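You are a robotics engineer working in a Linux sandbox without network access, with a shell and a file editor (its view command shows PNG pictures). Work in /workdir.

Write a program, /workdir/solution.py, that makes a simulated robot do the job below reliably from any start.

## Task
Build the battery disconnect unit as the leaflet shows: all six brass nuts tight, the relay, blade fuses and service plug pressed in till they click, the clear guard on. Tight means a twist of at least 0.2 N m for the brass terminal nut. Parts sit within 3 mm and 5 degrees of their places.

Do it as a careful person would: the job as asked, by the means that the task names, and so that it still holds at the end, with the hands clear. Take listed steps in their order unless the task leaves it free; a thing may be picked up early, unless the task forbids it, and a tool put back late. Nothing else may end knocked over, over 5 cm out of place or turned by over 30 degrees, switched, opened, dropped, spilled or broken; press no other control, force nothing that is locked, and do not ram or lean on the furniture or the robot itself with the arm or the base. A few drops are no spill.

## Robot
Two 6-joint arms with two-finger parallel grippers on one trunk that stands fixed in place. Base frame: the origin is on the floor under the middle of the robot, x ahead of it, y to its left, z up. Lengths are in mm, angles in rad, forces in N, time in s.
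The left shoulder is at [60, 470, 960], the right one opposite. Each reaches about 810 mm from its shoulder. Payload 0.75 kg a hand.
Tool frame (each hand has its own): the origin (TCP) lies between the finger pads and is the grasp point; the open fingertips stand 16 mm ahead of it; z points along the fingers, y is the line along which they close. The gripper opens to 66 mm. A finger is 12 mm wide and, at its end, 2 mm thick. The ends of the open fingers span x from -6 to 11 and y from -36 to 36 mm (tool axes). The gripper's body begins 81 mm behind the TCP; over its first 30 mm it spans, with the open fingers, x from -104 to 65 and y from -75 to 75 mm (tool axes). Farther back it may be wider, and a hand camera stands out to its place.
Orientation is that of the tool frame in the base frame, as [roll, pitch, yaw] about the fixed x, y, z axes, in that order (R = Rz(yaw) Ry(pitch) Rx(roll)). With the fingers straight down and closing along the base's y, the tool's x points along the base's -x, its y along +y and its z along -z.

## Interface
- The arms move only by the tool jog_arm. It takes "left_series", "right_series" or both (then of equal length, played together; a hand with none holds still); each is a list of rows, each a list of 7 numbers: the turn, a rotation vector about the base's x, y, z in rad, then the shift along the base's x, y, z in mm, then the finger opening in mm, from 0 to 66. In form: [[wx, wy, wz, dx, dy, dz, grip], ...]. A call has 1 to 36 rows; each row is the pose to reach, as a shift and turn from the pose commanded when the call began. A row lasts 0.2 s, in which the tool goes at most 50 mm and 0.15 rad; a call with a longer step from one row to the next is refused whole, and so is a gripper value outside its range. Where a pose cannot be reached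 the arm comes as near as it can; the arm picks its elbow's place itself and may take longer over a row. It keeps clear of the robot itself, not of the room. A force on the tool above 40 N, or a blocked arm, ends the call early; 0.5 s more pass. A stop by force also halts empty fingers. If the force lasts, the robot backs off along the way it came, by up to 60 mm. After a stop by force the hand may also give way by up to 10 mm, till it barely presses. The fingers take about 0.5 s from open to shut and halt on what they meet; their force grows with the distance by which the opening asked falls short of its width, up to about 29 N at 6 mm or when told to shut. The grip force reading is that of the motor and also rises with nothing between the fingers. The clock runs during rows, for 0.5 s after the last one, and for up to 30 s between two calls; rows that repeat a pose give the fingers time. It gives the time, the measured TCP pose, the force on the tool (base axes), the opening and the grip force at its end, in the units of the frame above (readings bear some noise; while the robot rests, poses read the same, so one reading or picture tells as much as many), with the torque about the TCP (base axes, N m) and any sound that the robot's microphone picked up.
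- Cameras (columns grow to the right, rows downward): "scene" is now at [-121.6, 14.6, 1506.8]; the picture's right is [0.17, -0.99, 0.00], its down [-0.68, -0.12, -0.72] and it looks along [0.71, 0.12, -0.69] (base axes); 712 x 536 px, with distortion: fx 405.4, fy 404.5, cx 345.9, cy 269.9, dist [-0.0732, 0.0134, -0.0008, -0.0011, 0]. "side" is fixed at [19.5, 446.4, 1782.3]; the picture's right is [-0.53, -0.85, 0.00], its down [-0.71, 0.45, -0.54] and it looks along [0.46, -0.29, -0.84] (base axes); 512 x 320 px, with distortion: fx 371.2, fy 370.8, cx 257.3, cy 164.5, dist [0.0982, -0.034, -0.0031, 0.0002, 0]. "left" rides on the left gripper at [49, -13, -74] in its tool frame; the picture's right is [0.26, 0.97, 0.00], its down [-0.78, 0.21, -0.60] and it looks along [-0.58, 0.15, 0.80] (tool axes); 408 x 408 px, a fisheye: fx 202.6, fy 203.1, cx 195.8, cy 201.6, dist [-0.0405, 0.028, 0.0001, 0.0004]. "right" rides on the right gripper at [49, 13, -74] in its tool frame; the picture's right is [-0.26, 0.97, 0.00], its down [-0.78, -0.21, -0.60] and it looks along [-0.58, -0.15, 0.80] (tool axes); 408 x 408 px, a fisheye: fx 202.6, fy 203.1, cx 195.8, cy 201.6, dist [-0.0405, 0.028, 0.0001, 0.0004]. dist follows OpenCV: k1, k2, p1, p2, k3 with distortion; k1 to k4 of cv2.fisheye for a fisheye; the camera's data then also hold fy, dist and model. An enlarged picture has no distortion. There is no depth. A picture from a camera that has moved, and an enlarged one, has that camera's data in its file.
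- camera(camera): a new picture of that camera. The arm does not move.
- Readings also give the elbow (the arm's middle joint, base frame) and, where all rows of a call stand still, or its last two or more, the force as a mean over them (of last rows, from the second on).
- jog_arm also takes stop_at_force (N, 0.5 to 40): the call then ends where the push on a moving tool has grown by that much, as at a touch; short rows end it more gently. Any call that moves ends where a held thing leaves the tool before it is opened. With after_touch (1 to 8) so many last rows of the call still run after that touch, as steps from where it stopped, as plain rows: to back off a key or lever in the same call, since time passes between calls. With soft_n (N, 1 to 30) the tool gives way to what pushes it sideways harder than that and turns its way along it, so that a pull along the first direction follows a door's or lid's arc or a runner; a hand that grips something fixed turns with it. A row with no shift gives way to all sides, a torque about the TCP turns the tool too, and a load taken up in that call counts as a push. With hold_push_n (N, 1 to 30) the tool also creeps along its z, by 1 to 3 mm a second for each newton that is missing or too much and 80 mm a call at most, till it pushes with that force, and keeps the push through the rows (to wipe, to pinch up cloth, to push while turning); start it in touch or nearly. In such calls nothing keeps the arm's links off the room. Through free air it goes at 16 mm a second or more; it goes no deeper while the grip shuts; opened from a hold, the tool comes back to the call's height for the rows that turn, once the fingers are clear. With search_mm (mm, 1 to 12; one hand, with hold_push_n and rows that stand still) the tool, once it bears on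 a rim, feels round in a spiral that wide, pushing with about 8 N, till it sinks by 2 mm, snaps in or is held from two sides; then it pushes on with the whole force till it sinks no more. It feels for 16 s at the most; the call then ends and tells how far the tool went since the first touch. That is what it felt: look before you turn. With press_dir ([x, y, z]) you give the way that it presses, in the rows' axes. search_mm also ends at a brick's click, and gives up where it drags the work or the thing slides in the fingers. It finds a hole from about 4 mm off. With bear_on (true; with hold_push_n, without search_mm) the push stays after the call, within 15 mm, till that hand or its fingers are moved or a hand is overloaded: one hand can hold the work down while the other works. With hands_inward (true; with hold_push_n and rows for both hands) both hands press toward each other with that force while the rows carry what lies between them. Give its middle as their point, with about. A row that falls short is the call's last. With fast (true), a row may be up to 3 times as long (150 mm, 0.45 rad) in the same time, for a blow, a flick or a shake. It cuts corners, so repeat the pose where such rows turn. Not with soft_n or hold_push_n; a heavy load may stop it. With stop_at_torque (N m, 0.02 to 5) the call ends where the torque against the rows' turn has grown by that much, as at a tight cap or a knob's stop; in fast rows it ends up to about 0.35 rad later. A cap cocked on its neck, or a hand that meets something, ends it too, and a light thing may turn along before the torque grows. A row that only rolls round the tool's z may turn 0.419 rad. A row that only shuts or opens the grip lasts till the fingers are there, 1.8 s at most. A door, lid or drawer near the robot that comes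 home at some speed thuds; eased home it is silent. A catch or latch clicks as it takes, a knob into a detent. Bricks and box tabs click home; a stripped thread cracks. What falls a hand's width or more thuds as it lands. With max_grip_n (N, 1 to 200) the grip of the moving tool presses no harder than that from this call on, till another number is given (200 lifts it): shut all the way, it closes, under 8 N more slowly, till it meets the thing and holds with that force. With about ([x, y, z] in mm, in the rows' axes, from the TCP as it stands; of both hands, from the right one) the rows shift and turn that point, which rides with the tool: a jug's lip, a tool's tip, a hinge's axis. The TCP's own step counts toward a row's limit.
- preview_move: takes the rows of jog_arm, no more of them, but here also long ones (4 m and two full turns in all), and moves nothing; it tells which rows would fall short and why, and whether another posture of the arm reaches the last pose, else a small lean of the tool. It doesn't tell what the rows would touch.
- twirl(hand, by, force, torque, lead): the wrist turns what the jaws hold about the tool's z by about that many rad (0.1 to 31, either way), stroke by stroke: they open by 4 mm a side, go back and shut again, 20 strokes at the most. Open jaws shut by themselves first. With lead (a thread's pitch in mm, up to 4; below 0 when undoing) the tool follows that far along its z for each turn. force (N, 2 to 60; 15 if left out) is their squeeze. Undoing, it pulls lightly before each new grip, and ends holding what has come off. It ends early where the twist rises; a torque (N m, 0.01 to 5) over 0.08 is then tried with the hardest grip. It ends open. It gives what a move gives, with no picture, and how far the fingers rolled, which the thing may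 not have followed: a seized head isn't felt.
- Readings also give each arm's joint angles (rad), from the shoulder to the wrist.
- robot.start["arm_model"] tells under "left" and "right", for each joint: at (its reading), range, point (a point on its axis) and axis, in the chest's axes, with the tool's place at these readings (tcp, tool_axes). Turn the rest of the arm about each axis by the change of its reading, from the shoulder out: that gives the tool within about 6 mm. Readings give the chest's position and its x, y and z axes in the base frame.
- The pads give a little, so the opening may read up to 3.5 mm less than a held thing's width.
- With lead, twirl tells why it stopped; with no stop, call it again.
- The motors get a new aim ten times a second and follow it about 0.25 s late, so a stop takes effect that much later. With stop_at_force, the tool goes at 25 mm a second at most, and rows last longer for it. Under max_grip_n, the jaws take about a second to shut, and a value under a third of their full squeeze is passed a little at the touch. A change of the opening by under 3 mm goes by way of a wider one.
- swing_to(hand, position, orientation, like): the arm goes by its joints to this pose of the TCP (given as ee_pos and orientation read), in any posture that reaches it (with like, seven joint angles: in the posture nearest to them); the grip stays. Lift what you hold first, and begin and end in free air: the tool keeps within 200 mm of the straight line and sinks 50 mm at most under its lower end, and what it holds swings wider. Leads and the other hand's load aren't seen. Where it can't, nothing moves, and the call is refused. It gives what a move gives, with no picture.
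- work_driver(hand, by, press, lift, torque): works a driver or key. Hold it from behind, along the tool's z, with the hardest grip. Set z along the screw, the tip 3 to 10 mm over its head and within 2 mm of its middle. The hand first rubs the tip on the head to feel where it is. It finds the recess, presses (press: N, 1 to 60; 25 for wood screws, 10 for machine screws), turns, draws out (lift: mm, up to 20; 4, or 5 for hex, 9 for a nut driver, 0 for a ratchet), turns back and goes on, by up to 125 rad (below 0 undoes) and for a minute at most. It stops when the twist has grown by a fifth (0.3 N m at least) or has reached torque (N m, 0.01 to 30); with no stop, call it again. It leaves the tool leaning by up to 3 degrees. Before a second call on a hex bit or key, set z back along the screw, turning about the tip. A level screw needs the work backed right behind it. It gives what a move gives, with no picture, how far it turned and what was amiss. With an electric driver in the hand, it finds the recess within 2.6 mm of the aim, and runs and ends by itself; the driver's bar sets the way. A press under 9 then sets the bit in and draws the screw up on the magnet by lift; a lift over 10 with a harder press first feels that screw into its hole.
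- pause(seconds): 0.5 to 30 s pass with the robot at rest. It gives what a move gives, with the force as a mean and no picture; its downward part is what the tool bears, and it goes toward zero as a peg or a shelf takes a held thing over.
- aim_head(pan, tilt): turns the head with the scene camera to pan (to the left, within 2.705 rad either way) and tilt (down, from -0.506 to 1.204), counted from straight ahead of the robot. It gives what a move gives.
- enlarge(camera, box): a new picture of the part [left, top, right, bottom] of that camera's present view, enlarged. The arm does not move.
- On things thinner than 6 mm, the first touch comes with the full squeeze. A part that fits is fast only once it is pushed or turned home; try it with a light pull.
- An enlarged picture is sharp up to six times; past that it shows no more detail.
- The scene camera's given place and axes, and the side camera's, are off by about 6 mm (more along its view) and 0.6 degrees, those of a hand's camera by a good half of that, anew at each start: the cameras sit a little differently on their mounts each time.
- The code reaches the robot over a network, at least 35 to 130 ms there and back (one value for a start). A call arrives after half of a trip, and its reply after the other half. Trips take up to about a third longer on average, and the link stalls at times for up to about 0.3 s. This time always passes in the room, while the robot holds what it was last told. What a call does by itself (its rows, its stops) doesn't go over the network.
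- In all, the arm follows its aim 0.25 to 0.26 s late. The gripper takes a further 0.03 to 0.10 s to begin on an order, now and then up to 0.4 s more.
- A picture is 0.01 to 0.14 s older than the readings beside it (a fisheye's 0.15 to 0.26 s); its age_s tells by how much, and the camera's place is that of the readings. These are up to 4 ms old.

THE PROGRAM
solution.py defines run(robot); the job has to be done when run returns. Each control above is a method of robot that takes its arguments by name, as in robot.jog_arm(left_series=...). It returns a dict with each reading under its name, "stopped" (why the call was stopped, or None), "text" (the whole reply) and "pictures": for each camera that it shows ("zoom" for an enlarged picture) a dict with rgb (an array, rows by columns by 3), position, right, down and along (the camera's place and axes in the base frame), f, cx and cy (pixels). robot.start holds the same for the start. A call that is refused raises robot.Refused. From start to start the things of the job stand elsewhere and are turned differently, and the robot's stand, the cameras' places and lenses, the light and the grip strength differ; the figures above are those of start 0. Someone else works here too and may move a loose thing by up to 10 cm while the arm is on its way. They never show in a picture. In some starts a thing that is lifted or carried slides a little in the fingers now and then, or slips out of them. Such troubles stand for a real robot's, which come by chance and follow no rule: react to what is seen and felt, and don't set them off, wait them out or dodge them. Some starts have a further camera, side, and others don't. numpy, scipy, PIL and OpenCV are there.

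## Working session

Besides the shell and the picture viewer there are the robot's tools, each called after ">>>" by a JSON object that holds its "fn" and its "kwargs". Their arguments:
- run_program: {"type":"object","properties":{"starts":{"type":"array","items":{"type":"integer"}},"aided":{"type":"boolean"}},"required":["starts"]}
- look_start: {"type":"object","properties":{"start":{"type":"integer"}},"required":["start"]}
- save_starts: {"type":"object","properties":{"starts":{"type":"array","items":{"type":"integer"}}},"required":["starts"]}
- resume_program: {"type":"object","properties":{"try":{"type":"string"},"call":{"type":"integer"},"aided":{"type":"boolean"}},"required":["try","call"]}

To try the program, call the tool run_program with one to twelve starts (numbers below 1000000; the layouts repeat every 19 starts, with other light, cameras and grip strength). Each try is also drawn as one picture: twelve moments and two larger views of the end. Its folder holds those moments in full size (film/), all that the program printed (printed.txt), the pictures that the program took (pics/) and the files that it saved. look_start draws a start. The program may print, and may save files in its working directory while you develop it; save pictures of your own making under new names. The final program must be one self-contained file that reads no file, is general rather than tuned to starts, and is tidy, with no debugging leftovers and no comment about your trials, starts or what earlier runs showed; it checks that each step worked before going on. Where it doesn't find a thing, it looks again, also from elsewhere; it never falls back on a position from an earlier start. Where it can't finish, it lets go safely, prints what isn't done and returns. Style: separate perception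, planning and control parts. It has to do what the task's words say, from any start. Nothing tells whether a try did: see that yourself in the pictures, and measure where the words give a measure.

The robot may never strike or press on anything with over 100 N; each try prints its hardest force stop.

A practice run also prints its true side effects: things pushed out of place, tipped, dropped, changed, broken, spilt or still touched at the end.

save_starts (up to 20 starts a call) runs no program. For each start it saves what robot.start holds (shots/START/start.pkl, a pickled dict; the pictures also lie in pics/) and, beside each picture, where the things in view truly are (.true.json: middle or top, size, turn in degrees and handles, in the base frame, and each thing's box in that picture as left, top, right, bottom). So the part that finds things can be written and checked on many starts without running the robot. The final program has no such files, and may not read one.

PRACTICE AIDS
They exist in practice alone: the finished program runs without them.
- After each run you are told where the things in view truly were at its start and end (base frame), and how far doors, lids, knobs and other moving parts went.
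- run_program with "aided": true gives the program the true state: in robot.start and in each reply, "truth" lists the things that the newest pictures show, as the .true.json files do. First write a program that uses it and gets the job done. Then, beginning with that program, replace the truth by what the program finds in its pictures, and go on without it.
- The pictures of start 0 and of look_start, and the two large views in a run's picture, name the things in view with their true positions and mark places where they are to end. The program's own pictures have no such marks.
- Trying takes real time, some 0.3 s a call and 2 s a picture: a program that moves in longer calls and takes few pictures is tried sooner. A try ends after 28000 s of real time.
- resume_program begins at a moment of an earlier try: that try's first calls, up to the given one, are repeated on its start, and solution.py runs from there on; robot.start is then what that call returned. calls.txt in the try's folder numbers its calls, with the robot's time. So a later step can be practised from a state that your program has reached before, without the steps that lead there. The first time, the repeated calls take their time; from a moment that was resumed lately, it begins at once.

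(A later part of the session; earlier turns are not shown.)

>>> {"fn": "run_program", "kwargs": {"starts": [122,123,124,125,126,127,128,129,130,131]}}

```text
start 122: the program ran to its end; ended at 674 s after 408 calls; force stops 34, the hardest at 40 N; side effects: du contactor is still touched; picture: runs/049_start122/film.png
truly, at the start (base frame, mm): disconnect unit chassis middle [577.0, 18.0, 778.0], turned -90.0 degrees; contactor middle [703.0, -212.0, 773.0], turned -90.0 degrees; contactor middle [768.0, -358.0, 770.0], turned -167.0 degrees; main fuse middle [558.0, -452.0, 753.0], turned -165.0 degrees; current sensor middle [628.0, -348.0, 768.0], turned -90.0 degrees; barrier plate middle [569.0, 330.0, 780.0], turned -90.0 degrees; precharge resistor middle [611.0, -208.0, 757.0], turned 141.0 degrees; clear touch guard middle [736.0, 348.0, 795.0], turned 169.0 degrees; brass terminal nut middle [406.0, 255.0, 748.0], turned 142.0 degrees; brass terminal nut middle [397.0, 132.0, 748.0], turned -120.0 degrees; brass terminal nut middle [522.0, 293.0, 756.0], turned 22.0 degrees; brass terminal nut middle [470.0, 194.0, 756.0], turned 19.0 degrees; brass terminal nut middle [424.0, 46.0, 748.0], turned -113.0 degrees; brass terminal nut middle [516.0, 484.0, 752.0], turned 7.0 degrees; precharge relay middle [510.0, -337.0, 766.0], turned 170.0 degrees; yellow blade fuse middle [465.0, -323.0, 752.0], turned -8.0 degrees
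truly, at the end (base frame, mm): disconnect unit chassis middle [484.0, 16.0, 778.0], turned -89.0 degrees; contactor middle [703.0, -212.0, 773.0], turned -90.0 degrees; contactor middle [703.0, -369.0, 840.0], turned -154.0 degrees; main fuse middle [488.0, 245.0, 761.0], turned -166.0 degrees; current sensor middle [428.0, 525.0, 751.0], turned -120.0 degrees; barrier plate middle [569.0, 330.0, 780.0], turned -90.0 degrees; precharge resistor middle [467.0, 305.0, 757.0], turned -105.0 degrees; clear touch guard middle [736.0, 348.0, 795.0], turned 169.0 degrees; brass terminal nut middle [406.0, 255.0, 748.0], turned 142.0 degrees; brass terminal nut middle [488.0, 366.0, 756.0], turned -106.0 degrees; brass terminal nut middle [522.0, 293.0, 756.0], turned 22.0 degrees; brass terminal nut middle [470.0, 194.0, 756.0], turned 19.0 degrees; brass terminal nut middle [428.0, -475.0, 748.0], turned -74.0 degrees; brass terminal nut middle [516.0, 484.0, 752.0], turned 7.0 degrees; precharge relay middle [511.0, -336.0, 766.0], turned 158.0 degrees; yellow blade fuse middle [465.0, -323.0, 752.0], turned -8.0 degrees
Trouble: the contactor is not where it was.
Trouble: the right arm was stopped: stopped in row 7 (right hand): the force on the tool passed its limit at 40 N (the readings are from after the stop); the commanded pose is now the measured one.
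Trouble: the right arm was stopped: stopped in row 5 (right hand): the force on the tool passed its limit at 40 N (the readings are from after the stop); the commanded pose is now the measured one.
Trouble: the right hand did not get to where it was sent.
Trouble: the right hand did not get to where it was sent.
Trouble: the right hand did not get to where it was sent.
Trouble: the right arm was stopped: stopped in row 9 (right hand): the force on the tool passed its limit at 40 N (the readings are from after the stop); the commanded pose is now the measured one.
Trouble: the right hand did not get to where it was sent.
Giving up: the step failed again and again.
Not done: back contactor, front contactor, main fuse, current sensor, back left nut, back left nut tight, back middle nut, back middle nut tight, back right nut, back right nut tight, front left nut, front left nut tight, front middle nut, front middle nut tight, front right nut, front right nut tight, barrier plate, relay, resistor, yellow blade fuse, green blade fuse, blue blade fuse, guard, service plug.

start 123: the program ran to its end; ended at 2785 s after 1461 calls; force stops 0; side effects: none; picture: runs/049_start123/film.png
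truly, at the start (base frame, mm): disconnect unit chassis middle [559.0, 37.0, 778.0], turned -89.0 degrees; contactor middle [653.0, -212.0, 773.0], turned -90.0 degrees; contactor middle [718.0, -348.0, 770.0], turned 87.0 degrees; main fuse middle [475.0, -220.0, 762.0], turned -120.0 degrees; current sensor middle [608.0, -409.0, 759.0], turned -2.0 degrees; barrier plate middle [519.0, 330.0, 780.0], turned -90.0 degrees; precharge resistor middle [382.0, -230.0, 757.0], turned -33.0 degrees; clear touch guard middle [695.0, 367.0, 795.0], turned 161.0 degrees; brass terminal nut middle [460.0, 254.0, 756.0], turned -147.0 degrees; brass terminal nut middle [375.0, 27.0, 748.0], turned -65.0 degrees; brass terminal nut middle [371.0, 176.0, 752.0], turned 46.0 degrees; brass terminal nut middle [453.0, 327.0, 756.0], turned 143.0 degrees; brass terminal nut middle [370.0, 132.0, 748.0], turned -178.0 degrees; brass terminal nut middle [354.0, 241.0, 748.0], turned -74.0 degrees; precharge relay middle [717.0, -229.0, 758.0], turned -23.0 degrees; yellow blade fuse middle [666.0, -328.0, 752.0], turned 162.0 degrees
truly, at the end (base frame, mm): disconnect unit chassis middle [435.0, 37.0, 778.0], turned -89.0 degrees; contactor middle [509.0, -9.0, 781.0], turned -89.0 degrees; contactor middle [437.0, -10.0, 781.0], turned 91.0 degrees; main fuse middle [507.0, 84.0, 805.0], turned -89.0 degrees; current sensor middle [435.0, 85.0, 808.0], turned 91.0 degrees; barrier plate middle [519.0, 330.0, 780.0], turned -90.0 degrees; precharge resistor middle [382.0, -230.0, 757.0], turned -32.0 degrees; clear touch guard middle [695.0, 367.0, 795.0], turned 161.0 degrees; brass terminal nut middle [509.0, -57.0, 811.0], turned 135.0 degrees; brass terminal nut middle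 [470.0, -51.0, 764.0], turned 129.0 degrees; brass terminal nut middle [506.0, 133.0, 814.0], turned 130.0 degrees; brass terminal nut middle [507.0, 38.0, 814.0], turned -26.0 degrees; brass terminal nut middle [434.0, 131.0, 814.0], turned 36.0 degrees; brass terminal nut middle [435.0, 37.0, 814.0], turned 14.0 degrees; precharge relay middle [717.0, -229.0, 758.0], turned -23.0 degrees; yellow blade fuse middle [666.0, -328.0, 752.0], turned 163.0 degrees
Trouble: the nut slipped from the left hand.
Trouble: the nut slipped from the left hand.
Trouble: the nut slipped from the left hand.
Trouble: the nut slipped from the left hand.
Trouble: the nut is not where it was.
Trouble: the fingers missed the nut.
Trouble: the nut is no longer on its stud.
Trouble: there is no way to get the front right nut into its place.
Trouble: there is no way to get the front right nut into its place.
Trouble: there is no way to get the front right nut into its place.
Trouble: there is no way to get the front right nut into its place.
Trouble: there is no way to get the front right nut into its place.
Trouble: there is no way to get the front right nut into its place.
Giving up: the step failed again and again.
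Not done: front right nut tight, barrier plate, relay, resistor, yellow blade fuse, green blade fuse, blue blade fuse, guard, service plug.

start 124: the program ran to its end; ended at 3009 s after 1573 calls; force stops 1, the hardest at 40 N; side effects: none; picture: runs/049_start124/film.png
truly, at the start (base frame, mm): disconnect unit chassis middle [550.0, 98.0, 778.0], turned 176.0 degrees; contactor middle [729.0, -299.0, 765.0], turned 78.0 degrees; contactor middle [659.0, -339.0, 773.0], turned -87.0 degrees; main fuse middle [603.0, -49.0, 753.0], turned -160.0 degrees; current sensor middle [578.0, -298.0, 768.0], turned -90.0 degrees; barrier plate middle [519.0, 380.0, 780.0], turned -90.0 degrees; precharge resistor middle [458.0, -61.0, 749.0], turned -11.0 degrees; clear touch guard middle [626.0, 380.0, 795.0], turned -90.0 degrees; brass terminal nut middle [374.0, 297.0, 756.0], turned -169.0 degrees; brass terminal nut middle [363.0, 433.0, 749.0], turned -146.0 degrees; brass terminal nut middle [539.0, 542.0, 748.0], turned -14.0 degrees; brass terminal nut middle [483.0, 407.0, 756.0], turned -21.0 degrees; brass terminal nut middle [473.0, 306.0, 756.0], turned -79.0 degrees; brass terminal nut middle [370.0, -38.0, 748.0], turned 169.0 degrees; precharge relay middle [488.0, -388.0, 758.0], turned 118.0 degrees; yellow blade fuse middle [434.0, -141.0, 766.0], turned -134.0 degrees
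truly, at the end (base frame, mm): disconnect unit chassis middle [469.0, 95.0, 778.0], turned 173.0 degrees; contactor middle [421.0, 101.0, 781.0], turned -7.0 degrees; contactor middle [414.0, 30.0, 781.0], turned -7.0 degrees; main fuse middle [508.0, 19.0, 805.0], turned -7.0 degrees; current sensor middle [516.0, 89.0, 808.0], turned -7.0 degrees; barrier plate middle [465.0, 59.0, 788.0], turned -7.0 degrees; precharge resistor middle [570.0, 159.0, 765.0], turned 173.0 degrees; clear touch guard middle [466.0, 60.0, 803.0], turned -7.0 degrees; brass terminal nut middle [366.0, 35.0, 811.0], turned -149.0 degrees; brass terminal nut middle [375.0, 107.0, 811.0], turned 95.0 degrees; brass terminal nut middle [563.0, 84.0, 814.0], turned 0.0 degrees; brass terminal nut middle [469.0, 95.0, 814.0], turned -87.0 degrees; brass terminal nut middle [555.0, 12.0, 814.0], turned -57.0 degrees; brass terminal nut middle [461.0, 24.0, 814.0], turned 44.0 degrees; precharge relay middle [504.0, 167.0, 780.0], turned 173.0 degrees; yellow blade fuse middle [464.0, 172.0, 777.0], turned 174.0 degrees
Trouble: the left arm was stopped: stopped in row 6 (left hand): the force on the tool passed its limit at 40 N (the readings are from after the stop); the commanded pose is now the measured one.
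The disconnect unit is built.

start 125: the program ran to its end; ended at 1988 s after 1125 calls; force stops 0; side effects: none; picture: runs/049_start125/film.png
truly, at the start (base frame, mm): disconnect unit chassis middle [503.0, 125.0, 778.0], turned -90.0 degrees; contactor middle [603.0, -112.0, 773.0], turned -90.0 degrees; contactor middle [669.0, -314.0, 770.0], turned -171.0 degrees; main fuse middle [333.0, -77.0, 761.0], turned 77.0 degrees; current sensor middle [339.0, -328.0, 756.0], turned -4.0 degrees; barrier plate middle [469.0, 430.0, 780.0], turned -90.0 degrees; precharge resistor middle [415.0, -65.0, 757.0], turned 141.0 degrees; clear touch guard middle [568.0, 495.0, 795.0], turned -96.0 degrees; brass terminal nut middle [371.0, 544.0, 756.0], turned 104.0 degrees; brass terminal nut middle [564.0, 274.0, 752.0], turned 7.0 degrees; brass terminal nut middle [421.0, 561.0, 756.0], turned 162.0 degrees; brass terminal nut middle [308.0, 386.0, 752.0], turned 160.0 degrees; brass terminal nut middle [358.0, 106.0, 748.0], turned 81.0 degrees; brass terminal nut middle [302.0, 213.0, 748.0], turned 152.0 degrees; precharge relay middle [308.0, 26.0, 758.0], turned 26.0 degrees; yellow blade fuse middle [461.0, -375.0, 755.0], turned -20.0 degrees
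truly, at the end (base frame, mm): disconnect unit chassis middle [386.0, 125.0, 778.0], turned -89.0 degrees; contactor middle [387.0, 78.0, 781.0], turned -89.0 degrees; contactor middle [459.0, 79.0, 781.0], turned -89.0 degrees; main fuse middle [456.0, 173.0, 805.0], turned 90.0 degrees; current sensor middle [385.0, 172.0, 808.0], turned -89.0 degrees; barrier plate middle [422.0, 126.0, 788.0], turned -89.0 degrees; precharge resistor middle [309.0, 215.0, 765.0], turned -89.0 degrees; clear touch guard middle [423.0, 125.0, 803.0], turned 91.0 degrees; brass terminal nut middle [384.0, 220.0, 814.0], turned -76.0 degrees; brass terminal nut middle [458.0, 126.0, 814.0], turned 177.0 degrees; brass terminal nut middle [456.0, 221.0, 814.0], turned -112.0 degrees; brass terminal nut middle [387.0, 30.0, 811.0], turned 157.0 degrees; brass terminal nut middle [459.0, 31.0, 811.0], turned 127.0 degrees; brass terminal nut middle [386.0, 125.0, 814.0], turned -54.0 degrees; precharge relay middle [310.0, 150.0, 780.0], turned -89.0 degrees; yellow blade fuse middle [311.0, 110.0, 777.0], turned -89.0 degrees
Trouble: the fingers did not close on the yellow blade fuse.
The disconnect unit is built.

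start 126: the program ran to its end; ended at 1994 s after 1082 calls; force stops 0; side effects: none; picture: runs/049_start126/film.png
truly, at the start (base frame, mm): disconnect unit chassis middle [503.0, 75.0, 778.0], turned -90.0 degrees; contactor middle [570.0, -128.0, 773.0], turned 13.0 degrees; contactor middle [579.0, -351.0, 773.0], turned -63.0 degrees; main fuse middle [701.0, -247.0, 753.0], turned 176.0 degrees; current sensor middle [311.0, -190.0, 756.0], turned -84.0 degrees; barrier plate middle [469.0, 380.0, 780.0], turned -90.0 degrees; precharge resistor middle [393.0, -398.0, 753.0], turned -127.0 degrees; clear touch guard middle [598.0, 462.0, 795.0], turned 77.0 degrees; brass terminal nut middle [410.0, 359.0, 756.0], turned 86.0 degrees; brass terminal nut middle [357.0, 444.0, 756.0], turned -34.0 degrees; brass terminal nut middle [447.0, 530.0, 749.0], turned -109.0 degrees; brass terminal nut middle [333.0, 498.0, 756.0], turned -135.0 degrees; brass terminal nut middle [294.0, 372.0, 748.0], turned -75.0 degrees; brass terminal nut middle [353.0, 181.0, 748.0], turned 47.0 degrees; precharge relay middle [305.0, -286.0, 758.0], turned 167.0 degrees; yellow blade fuse middle [478.0, -413.0, 744.0], turned 54.0 degrees
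truly, at the end (base frame, mm): disconnect unit chassis middle [384.0, 76.0, 778.0], turned -91.0 degrees; contactor middle [383.0, 28.0, 781.0], turned 89.0 degrees; contactor middle [455.0, 28.0, 781.0], turned -91.0 degrees; main fuse middle [457.0, 122.0, 805.0], turned -91.0 degrees; current sensor middle [384.0, 124.0, 808.0], turned -91.0 degrees; barrier plate middle [420.0, 75.0, 788.0], turned -91.0 degrees; precharge resistor middle [310.0, 170.0, 765.0], turned -91.0 degrees; clear touch guard middle [420.0, 75.0, 803.0], turned -91.0 degrees; brass terminal nut middle [456.0, 75.0, 814.0], turned 63.0 degrees; brass terminal nut middle [384.0, 76.0, 814.0], turned -18.0 degrees; brass terminal nut middle [457.0, 170.0, 814.0], turned 110.0 degrees; brass terminal nut middle [385.0, 171.0, 814.0], turned -129.0 degrees; brass terminal nut middle [382.0, -19.0, 811.0], turned -59.0 degrees; brass terminal nut middle [454.0, -20.0, 811.0], turned 47.0 degrees; precharge relay middle [309.0, 104.0, 780.0], turned 89.0 degrees; yellow blade fuse middle [308.0, 64.0, 778.0], turned -91.0 degrees
The disconnect unit is built.

start 127: the program ran to its end; ended at 1883 s after 1142 calls; force stops 0; side effects: none; picture: runs/049_start127/film.png
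truly, at the start (base frame, mm): disconnect unit chassis middle [503.0, -25.0, 778.0], turned -90.0 degrees; contactor middle [603.0, -262.0, 773.0], turned -90.0 degrees; contactor middle [539.0, -404.0, 773.0], turned 43.0 degrees; main fuse middle [700.0, -295.0, 753.0], turned -2.0 degrees; current sensor middle [331.0, -408.0, 759.0], turned -90.0 degrees; barrier plate middle [469.0, 280.0, 780.0], turned -90.0 degrees; precharge resistor middle [476.0, -287.0, 757.0], turned 115.0 degrees; clear touch guard middle [576.0, 280.0, 795.0], turned -90.0 degrees; brass terminal nut middle [339.0, 97.0, 748.0], turned -48.0 degrees; brass terminal nut middle [293.0, 212.0, 748.0], turned -55.0 degrees; brass terminal nut middle [350.0, 288.0, 756.0], turned -149.0 degrees; brass terminal nut middle [415.0, 186.0, 756.0], turned 174.0 degrees; brass terminal nut middle [317.0, -26.0, 748.0], turned 122.0 degrees; brass terminal nut middle [416.0, 412.0, 756.0], turned -21.0 degrees; precharge relay middle [435.0, -487.0, 758.0], turned -141.0 degrees; yellow blade fuse middle [367.0, -135.0, 744.0], turned 159.0 degrees
truly, at the end (base frame, mm): disconnect unit chassis middle [383.0, -26.0, 778.0], turned -89.0 degrees; contactor middle [455.0, -73.0, 781.0], turned -89.0 degrees; contactor middle [384.0, -74.0, 781.0], turned -89.0 degrees; main fuse middle [454.0, 22.0, 805.0], turned 91.0 degrees; current sensor middle [382.0, 21.0, 808.0], turned -89.0 degrees; barrier plate middle [420.0, -26.0, 788.0], turned -89.0 degrees; precharge resistor middle [307.0, 64.0, 765.0], turned -89.0 degrees; clear touch guard middle [420.0, -26.0, 803.0], turned -89.0 degrees; brass terminal nut middle [455.0, -25.0, 814.0], turned -92.0 degrees; brass terminal nut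 middle [383.0, -26.0, 814.0], turned -26.0 degrees; brass terminal nut middle [381.0, 69.0, 814.0], turned -22.0 degrees; brass terminal nut middle [457.0, -120.0, 811.0], turned 35.0 degrees; brass terminal nut middle [385.0, -121.0, 811.0], turned 96.0 degrees; brass terminal nut middle [453.0, 70.0, 814.0], turned -23.0 degrees; precharge relay middle [308.0, -2.0, 780.0], turned -89.0 degrees; yellow blade fuse middle [308.0, -42.0, 777.0], turned -89.0 degrees
Trouble: the current sensor slipped from the right hand.
Trouble: the right arm was stopped: stopped in row 36 (right hand): the held thing left the tool; the commanded pose is now the measured one.
Trouble: the right arm was stopped: stopped in row 34 (right hand): the held thing left the tool; the commanded pose is now the measured one.
Trouble: the service plug slipped from the right hand.
The disconnect unit is built.

start 128: the program ran to its end; ended at 2081 s after 1185 calls; force stops 1, the hardest at 40 N; side effects: none; picture: runs/049_start128/film.png
truly, at the start (base frame, mm): disconnect unit chassis middle [504.0, 71.0, 778.0], turned -89.0 degrees; contactor middle [707.0, -229.0, 765.0], turned 180.0 degrees; contactor middle [421.0, -124.0, 773.0], turned 173.0 degrees; main fuse middle [614.0, -397.0, 753.0], turned 141.0 degrees; current sensor middle [529.0, -390.0, 757.0], turned -90.0 degrees; barrier plate middle [469.0, 380.0, 780.0], turned -90.0 degrees; precharge resistor middle [596.0, -166.0, 757.0], turned 92.0 degrees; clear touch guard middle [604.0, 454.0, 793.0], turned 100.0 degrees; brass terminal nut middle [330.0, 545.0, 752.0], turned -18.0 degrees; brass terminal nut middle [345.0, 125.0, 748.0], turned 133.0 degrees; brass terminal nut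 middle [488.0, 539.0, 752.0], turned -6.0 degrees; brass terminal nut middle [303.0, 471.0, 748.0], turned -79.0 degrees; brass terminal nut middle [301.0, 254.0, 752.0], turned 96.0 degrees; brass terminal nut middle [312.0, 367.0, 749.0], turned 150.0 degrees; precharge relay middle [551.0, -180.0, 766.0], turned -19.0 degrees; yellow blade fuse middle [353.0, -14.0, 744.0], turned 57.0 degrees
truly, at the end (base frame, mm): disconnect unit chassis middle [388.0, 72.0, 778.0], turned -90.0 degrees; contactor middle [461.0, 25.0, 781.0], turned -90.0 degrees; contactor middle [388.0, 25.0, 781.0], turned -90.0 degrees; main fuse middle [460.0, 119.0, 805.0], turned 89.0 degrees; current sensor middle [388.0, 120.0, 808.0], turned 90.0 degrees; barrier plate middle [424.0, 71.0, 788.0], turned -90.0 degrees; precharge resistor middle [313.0, 164.0, 765.0], turned 90.0 degrees; clear touch guard middle [425.0, 71.0, 803.0], turned 90.0 degrees; brass terminal nut middle [388.0, 167.0, 814.0], turned 81.0 degrees; brass terminal nut middle [460.0, -23.0, 811.0], turned 152.0 degrees; brass terminal nut middle [460.0, 167.0, 814.0], turned 107.0 degrees; brass terminal nut middle [388.0, 72.0, 814.0], turned 26.0 degrees; brass terminal nut middle [388.0, -23.0, 811.0], turned -154.0 degrees; brass terminal nut middle [460.0, 72.0, 814.0], turned -81.0 degrees; precharge relay middle [313.0, 98.0, 780.0], turned 90.0 degrees; yellow blade fuse middle [313.0, 58.0, 777.0], turned -89.0 degrees
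Trouble: the right arm was stopped: stopped in row 14 (right hand): the force on the tool passed its limit at 40 N (the readings are from after the stop); the commanded pose is now the measured one.
The disconnect unit is built.

start 129: the program ran to its end; ended at 2036 s after 1164 calls; force stops 1, the hardest at 40 N; side effects: none; picture: runs/049_start129/film.png
truly, at the start (base frame, mm): disconnect unit chassis middle [503.0, 25.0, 778.0], turned -90.0 degrees; contactor middle [597.0, -185.0, 773.0], turned 94.0 degrees; contactor middle [618.0, -404.0, 773.0], turned 104.0 degrees; main fuse middle [335.0, -36.0, 753.0], turned -68.0 degrees; current sensor middle [528.0, -348.0, 768.0], turned -90.0 degrees; barrier plate middle [469.0, 330.0, 780.0], turned -90.0 degrees; precharge resistor middle [375.0, -155.0, 757.0], turned -10.0 degrees; clear touch guard middle [644.0, 343.0, 795.0], turned 9.0 degrees; brass terminal nut middle [347.0, 480.0, 751.0], turned -133.0 degrees; brass terminal nut middle [329.0, 150.0, 748.0], turned 100.0 degrees; brass terminal nut middle [299.0, 237.0, 748.0], turned 32.0 degrees; brass terminal nut middle [353.0, 208.0, 756.0], turned 116.0 degrees; brass terminal nut middle [381.0, 541.0, 748.0], turned 83.0 degrees; brass terminal nut middle [336.0, 89.0, 748.0], turned 79.0 degrees; precharge relay middle [411.0, -310.0, 766.0], turned 82.0 degrees; yellow blade fuse middle [445.0, -449.0, 744.0], turned -124.0 degrees
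truly, at the end (base frame, mm): disconnect unit chassis middle [385.0, 26.0, 778.0], turned -91.0 degrees; contactor middle [385.0, -22.0, 781.0], turned 89.0 degrees; contactor middle [457.0, -23.0, 781.0], turned 89.0 degrees; main fuse middle [457.0, 71.0, 805.0], turned 89.0 degrees; current sensor middle [386.0, 73.0, 808.0], turned -91.0 degrees; barrier plate middle [421.0, 25.0, 788.0], turned -91.0 degrees; precharge resistor middle [311.0, 119.0, 765.0], turned -91.0 degrees; clear touch guard middle [421.0, 25.0, 803.0], turned -91.0 degrees; brass terminal nut middle [386.0, 121.0, 814.0], turned 127.0 degrees; brass terminal nut middle [457.0, 25.0, 814.0], turned -30.0 degrees; brass terminal nut middle [385.0, 26.0, 814.0], turned -103.0 degrees; brass terminal nut middle [384.0, -69.0, 811.0], turned 152.0 degrees; brass terminal nut middle [458.0, 120.0, 814.0], turned 47.0 degrees; brass terminal nut middle [456.0, -70.0, 811.0], turned -143.0 degrees; precharge relay middle [311.0, 53.0, 780.0], turned -90.0 degrees; yellow blade fuse middle [309.0, 13.0, 777.0], turned 90.0 degrees
Trouble: the right arm was stopped: stopped in row 17 (right hand): the force on the tool passed its limit at 40 N (the readings are from after the stop); the commanded pose is now the measured one.
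Trouble: the relay has to be taken anew, to go in a quarter turn round.
The disconnect unit is built.

start 130: the program ran to its end; ended at 2139 s after 1367 calls; force stops 0; side effects: none; picture: runs/049_start130/film.png
truly, at the start (base frame, mm): disconnect unit chassis middle [503.0, 75.0, 778.0], turned -90.0 degrees; contactor middle [698.0, -263.0, 765.0], turned -35.0 degrees; contactor middle [368.0, -428.0, 765.0], turned 18.0 degrees; main fuse middle [574.0, -253.0, 761.0], turned 91.0 degrees; current sensor middle [528.0, -298.0, 768.0], turned -90.0 degrees; barrier plate middle [469.0, 380.0, 780.0], turned -90.0 degrees; precharge resistor middle [366.0, -189.0, 757.0], turned -45.0 degrees; clear touch guard middle [576.0, 380.0, 795.0], turned -90.0 degrees; brass terminal nut middle [353.0, 401.0, 756.0], turned -140.0 degrees; brass terminal nut middle [355.0, 191.0, 748.0], turned 30.0 degrees; brass terminal nut middle [391.0, 582.0, 748.0], turned 109.0 degrees; brass terminal nut middle [304.0, 308.0, 748.0], turned 46.0 degrees; brass terminal nut middle [426.0, 243.0, 756.0], turned 139.0 degrees; brass terminal nut middle [298.0, 154.0, 748.0], turned 46.0 degrees; precharge relay middle [561.0, -392.0, 758.0], turned 29.0 degrees; yellow blade fuse middle [403.0, -319.0, 759.0], turned 158.0 degrees
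truly, at the end (base frame, mm): disconnect unit chassis middle [384.0, 76.0, 778.0], turned -90.0 degrees; contactor middle [456.0, 29.0, 781.0], turned 90.0 degrees; contactor middle [384.0, 29.0, 781.0], turned -90.0 degrees; main fuse middle [455.0, 123.0, 805.0], turned 89.0 degrees; current sensor middle [384.0, 124.0, 808.0], turned -90.0 degrees; barrier plate middle [420.0, 76.0, 788.0], turned 90.0 degrees; precharge resistor middle [308.0, 167.0, 765.0], turned 90.0 degrees; clear touch guard middle [576.0, 380.0, 795.0], turned -90.0 degrees; brass terminal nut middle [383.0, 171.0, 814.0], turned -109.0 degrees; brass terminal nut middle [384.0, -19.0, 811.0], turned -21.0 degrees; brass terminal nut middle [455.0, 171.0, 814.0], turned 37.0 degrees; brass terminal nut middle [384.0, 76.0, 814.0], turned -142.0 degrees; brass terminal nut middle [456.0, -19.0, 811.0], turned 97.0 degrees; brass terminal nut middle [456.0, 76.0, 814.0], turned -94.0 degrees; precharge relay middle [308.0, 102.0, 780.0], turned 91.0 degrees; yellow blade fuse middle [308.0, 62.0, 777.0], turned 91.0 degrees
Trouble: the nut slipped from the left hand.
Trouble: the green blade fuse did not follow the fingers.
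Trouble: the green blade fuse did not follow the fingers.
Trouble: the green blade fuse did not follow the fingers.
Trouble: the green blade fuse did not follow the fingers.
Trouble: the green blade fuse did not follow the fingers.
Trouble: the green blade fuse did not follow the fingers.
Trouble: the green blade fuse did not follow the fingers.
Trouble: the green blade fuse did not follow the fingers.
Giving up: the step failed again and again.
Not done: green blade fuse, blue blade fuse, guard, service plug.

start 131: the program ran to its end; ended at 2752 s after 1325 calls; force stops 2, the hardest at 40 N; side effects: none; picture: runs/049_start131/film.png
truly, at the start (base frame, mm): disconnect unit chassis middle [603.0, -25.0, 778.0], turned -90.0 degrees; contactor middle [703.0, -262.0, 773.0], turned -90.0 degrees; contactor middle [778.0, -374.0, 765.0], turned 71.0 degrees; main fuse middle [566.0, -239.0, 761.0], turned -51.0 degrees; current sensor middle [678.0, -493.0, 751.0], turned -175.0 degrees; barrier plate middle [569.0, 280.0, 780.0], turned -90.0 degrees; precharge resistor middle [465.0, -127.0, 749.0], turned 83.0 degrees; clear touch guard middle [693.0, 372.0, 795.0], turned -101.0 degrees; brass terminal nut middle [392.0, 262.0, 748.0], turned 102.0 degrees; brass terminal nut middle [479.0, 485.0, 748.0], turned 59.0 degrees; brass terminal nut middle [408.0, 184.0, 748.0], turned -154.0 degrees; brass terminal nut middle [423.0, 17.0, 748.0], turned 0.0 degrees; brass terminal nut middle [459.0, 322.0, 756.0], turned 159.0 degrees; brass terminal nut middle [521.0, 305.0, 756.0], turned -150.0 degrees; precharge relay middle [427.0, -389.0, 766.0], turned -172.0 degrees; yellow blade fuse middle [585.0, -428.0, 764.0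], turned -26.0 degrees
truly, at the end (base frame, mm): disconnect unit chassis middle [485.0, -26.0, 778.0], turned -90.0 degrees; contactor middle [557.0, -73.0, 781.0], turned -90.0 degrees; contactor middle [485.0, -73.0, 781.0], turned 90.0 degrees; main fuse middle [557.0, 22.0, 805.0], turned -90.0 degrees; current sensor middle [485.0, 22.0, 808.0], turned -90.0 degrees; barrier plate middle [521.0, -25.0, 788.0], turned -90.0 degrees; precharge resistor middle [410.0, 67.0, 765.0], turned 90.0 degrees; clear touch guard middle [522.0, -26.0, 803.0], turned 90.0 degrees; brass terminal nut middle [485.0, -26.0, 814.0], turned -177.0 degrees; brass terminal nut middle [557.0, 69.0, 814.0], turned 128.0 degrees; brass terminal nut middle [485.0, -121.0, 811.0], turned -172.0 degrees; brass terminal nut middle [557.0, -121.0, 811.0], turned 178.0 degrees; brass terminal nut middle [485.0, 69.0, 814.0], turned -136.0 degrees; brass terminal nut middle [557.0, -26.0, 814.0], turned 96.0 degrees; precharge relay middle [410.0, 0.0, 780.0], turned 90.0 degrees; yellow blade fuse middle [410.0, -40.0, 777.0], turned -90.0 degrees
The disconnect unit is built.
```

```bash
cd /workdir; cat tmp/mo.py; ls runs/049_start122 runs/049_start122/film; grep -c . runs/049_start122/calls.txt; grep -n -v "jog_arm$\|enlarge$\|camera$" runs/049_start122/calls.txt | head -100 | tr '\n' ';'
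```

```text
import sys,cv2,numpy as np,glob
d=sys.argv[1]; ims=[]
for n in sys.argv[2:]:
    f=glob.glob(f'/workdir/runs/{d}/pics/{int(n):03d}_*.png')[0]; im=cv2.imread(f); im=cv2.resize(im,(im.shape[1]*380//im.shape[0],380)); cv2.putText(im,f.split('/')[-1],(5,20),0,.6,(0,255,255),2); cv2.imwrite(f'/tmp/m{n}.png',im); print(f'/tmp/m{n}.png')
runs/049_start122:
calls.txt
film
film.png
pics
printed.txt
solution.py

runs/049_start122/film:
00_0s.png
01_43s.png
02_77s.png
03_102s.png
04_142s.png
05_180s.png
06_235s.png
07_309s.png
08_392s.png
09_475s.png
10_563s.png
11_674s.png
408
1:1 0.8 s swing_to;2:2 1.6 s swing_to;5:5 10.3 s aim_head;299:299 540.4 s swing_to;300:300 541.2 s swing_to;302:302 543.9 s swing_to;303:303 544.7 s swing_to;305:305 548.1 s swing_to;306:306 548.9 s swing_to;308:308 553.6 s swing_to;309:309 554.4 s swing_to;311:311 557.2 s swing_to;312:312 558.0 s swing_to;314:314 560.8 s swing_to;315:315 561.6 s swing_to;317:317 564.2 s swing_to;318:318 565.0 s swing_to;320:320 566.9 s swing_to;321:321 567.7 s swing_to;323:323 572.0 s swing_to;324:324 572.7 s swing_to;326:326 575.1 s swing_to;327:327 575.9 s swing_to;329:329 578.7 s swing_to;330:330 579.5 s swing_to;332:332 582.3 s swing_to;333:333 583.1 s swing_to;335:335 587.9 s swing_to;336:336 588.7 s swing_to;338:338 591.0 s swing_to;339:339 591.8 s swing_to;344:344 598.2 s swing_to;345:345 599.0 s swing_to;347:347 604.3 s swing_to;348:348 605.1 s swing_to;350:350 607.5 s swing_to;351:351 608.2 s swing_to;353:353 610.5 s swing_to;354:354 611.3 s swing_to;356:356 613.3 s swing_to;357:357 614.1 s swing_to;359:359 616.8 s swing_to;360:360 617.5 s swing_to;362:362 620.6 s swing_to;363:363 621.4 s swing_to;371:371 632.6 s swing_to;372:372 633.4 s swing_to;374:374 635.4 s swing_to;375:375 636.2 s swing_to;377:377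 638.4 s swing_to;378:378 639.1 s swing_to;380:380 641.2 s swing_to;381:381 642.0 s swing_to;383:383 644.0 s swing_to;384:384 644.8 s swing_to;386:386 647.2 s swing_to;387:387 648.0 s swing_to;389:389 650.1 s swing_to;390:390 650.9 s swing_to;392:392 653.1 s swing_to;393:393 653.9 s swing_to;395:395 655.8 s swing_to;396:396 656.6 s swing_to;398:398 664.5 s swing_to;399:399 665.3 s swing_to;401:401 667.3 s swing_to;402:402 668.1 s swing_to;404:404 670.7 s swing_to;405:405 671.5 s swing_to;407:407 673.6 s swing_to;408:408 674.4 s swing_to;
```

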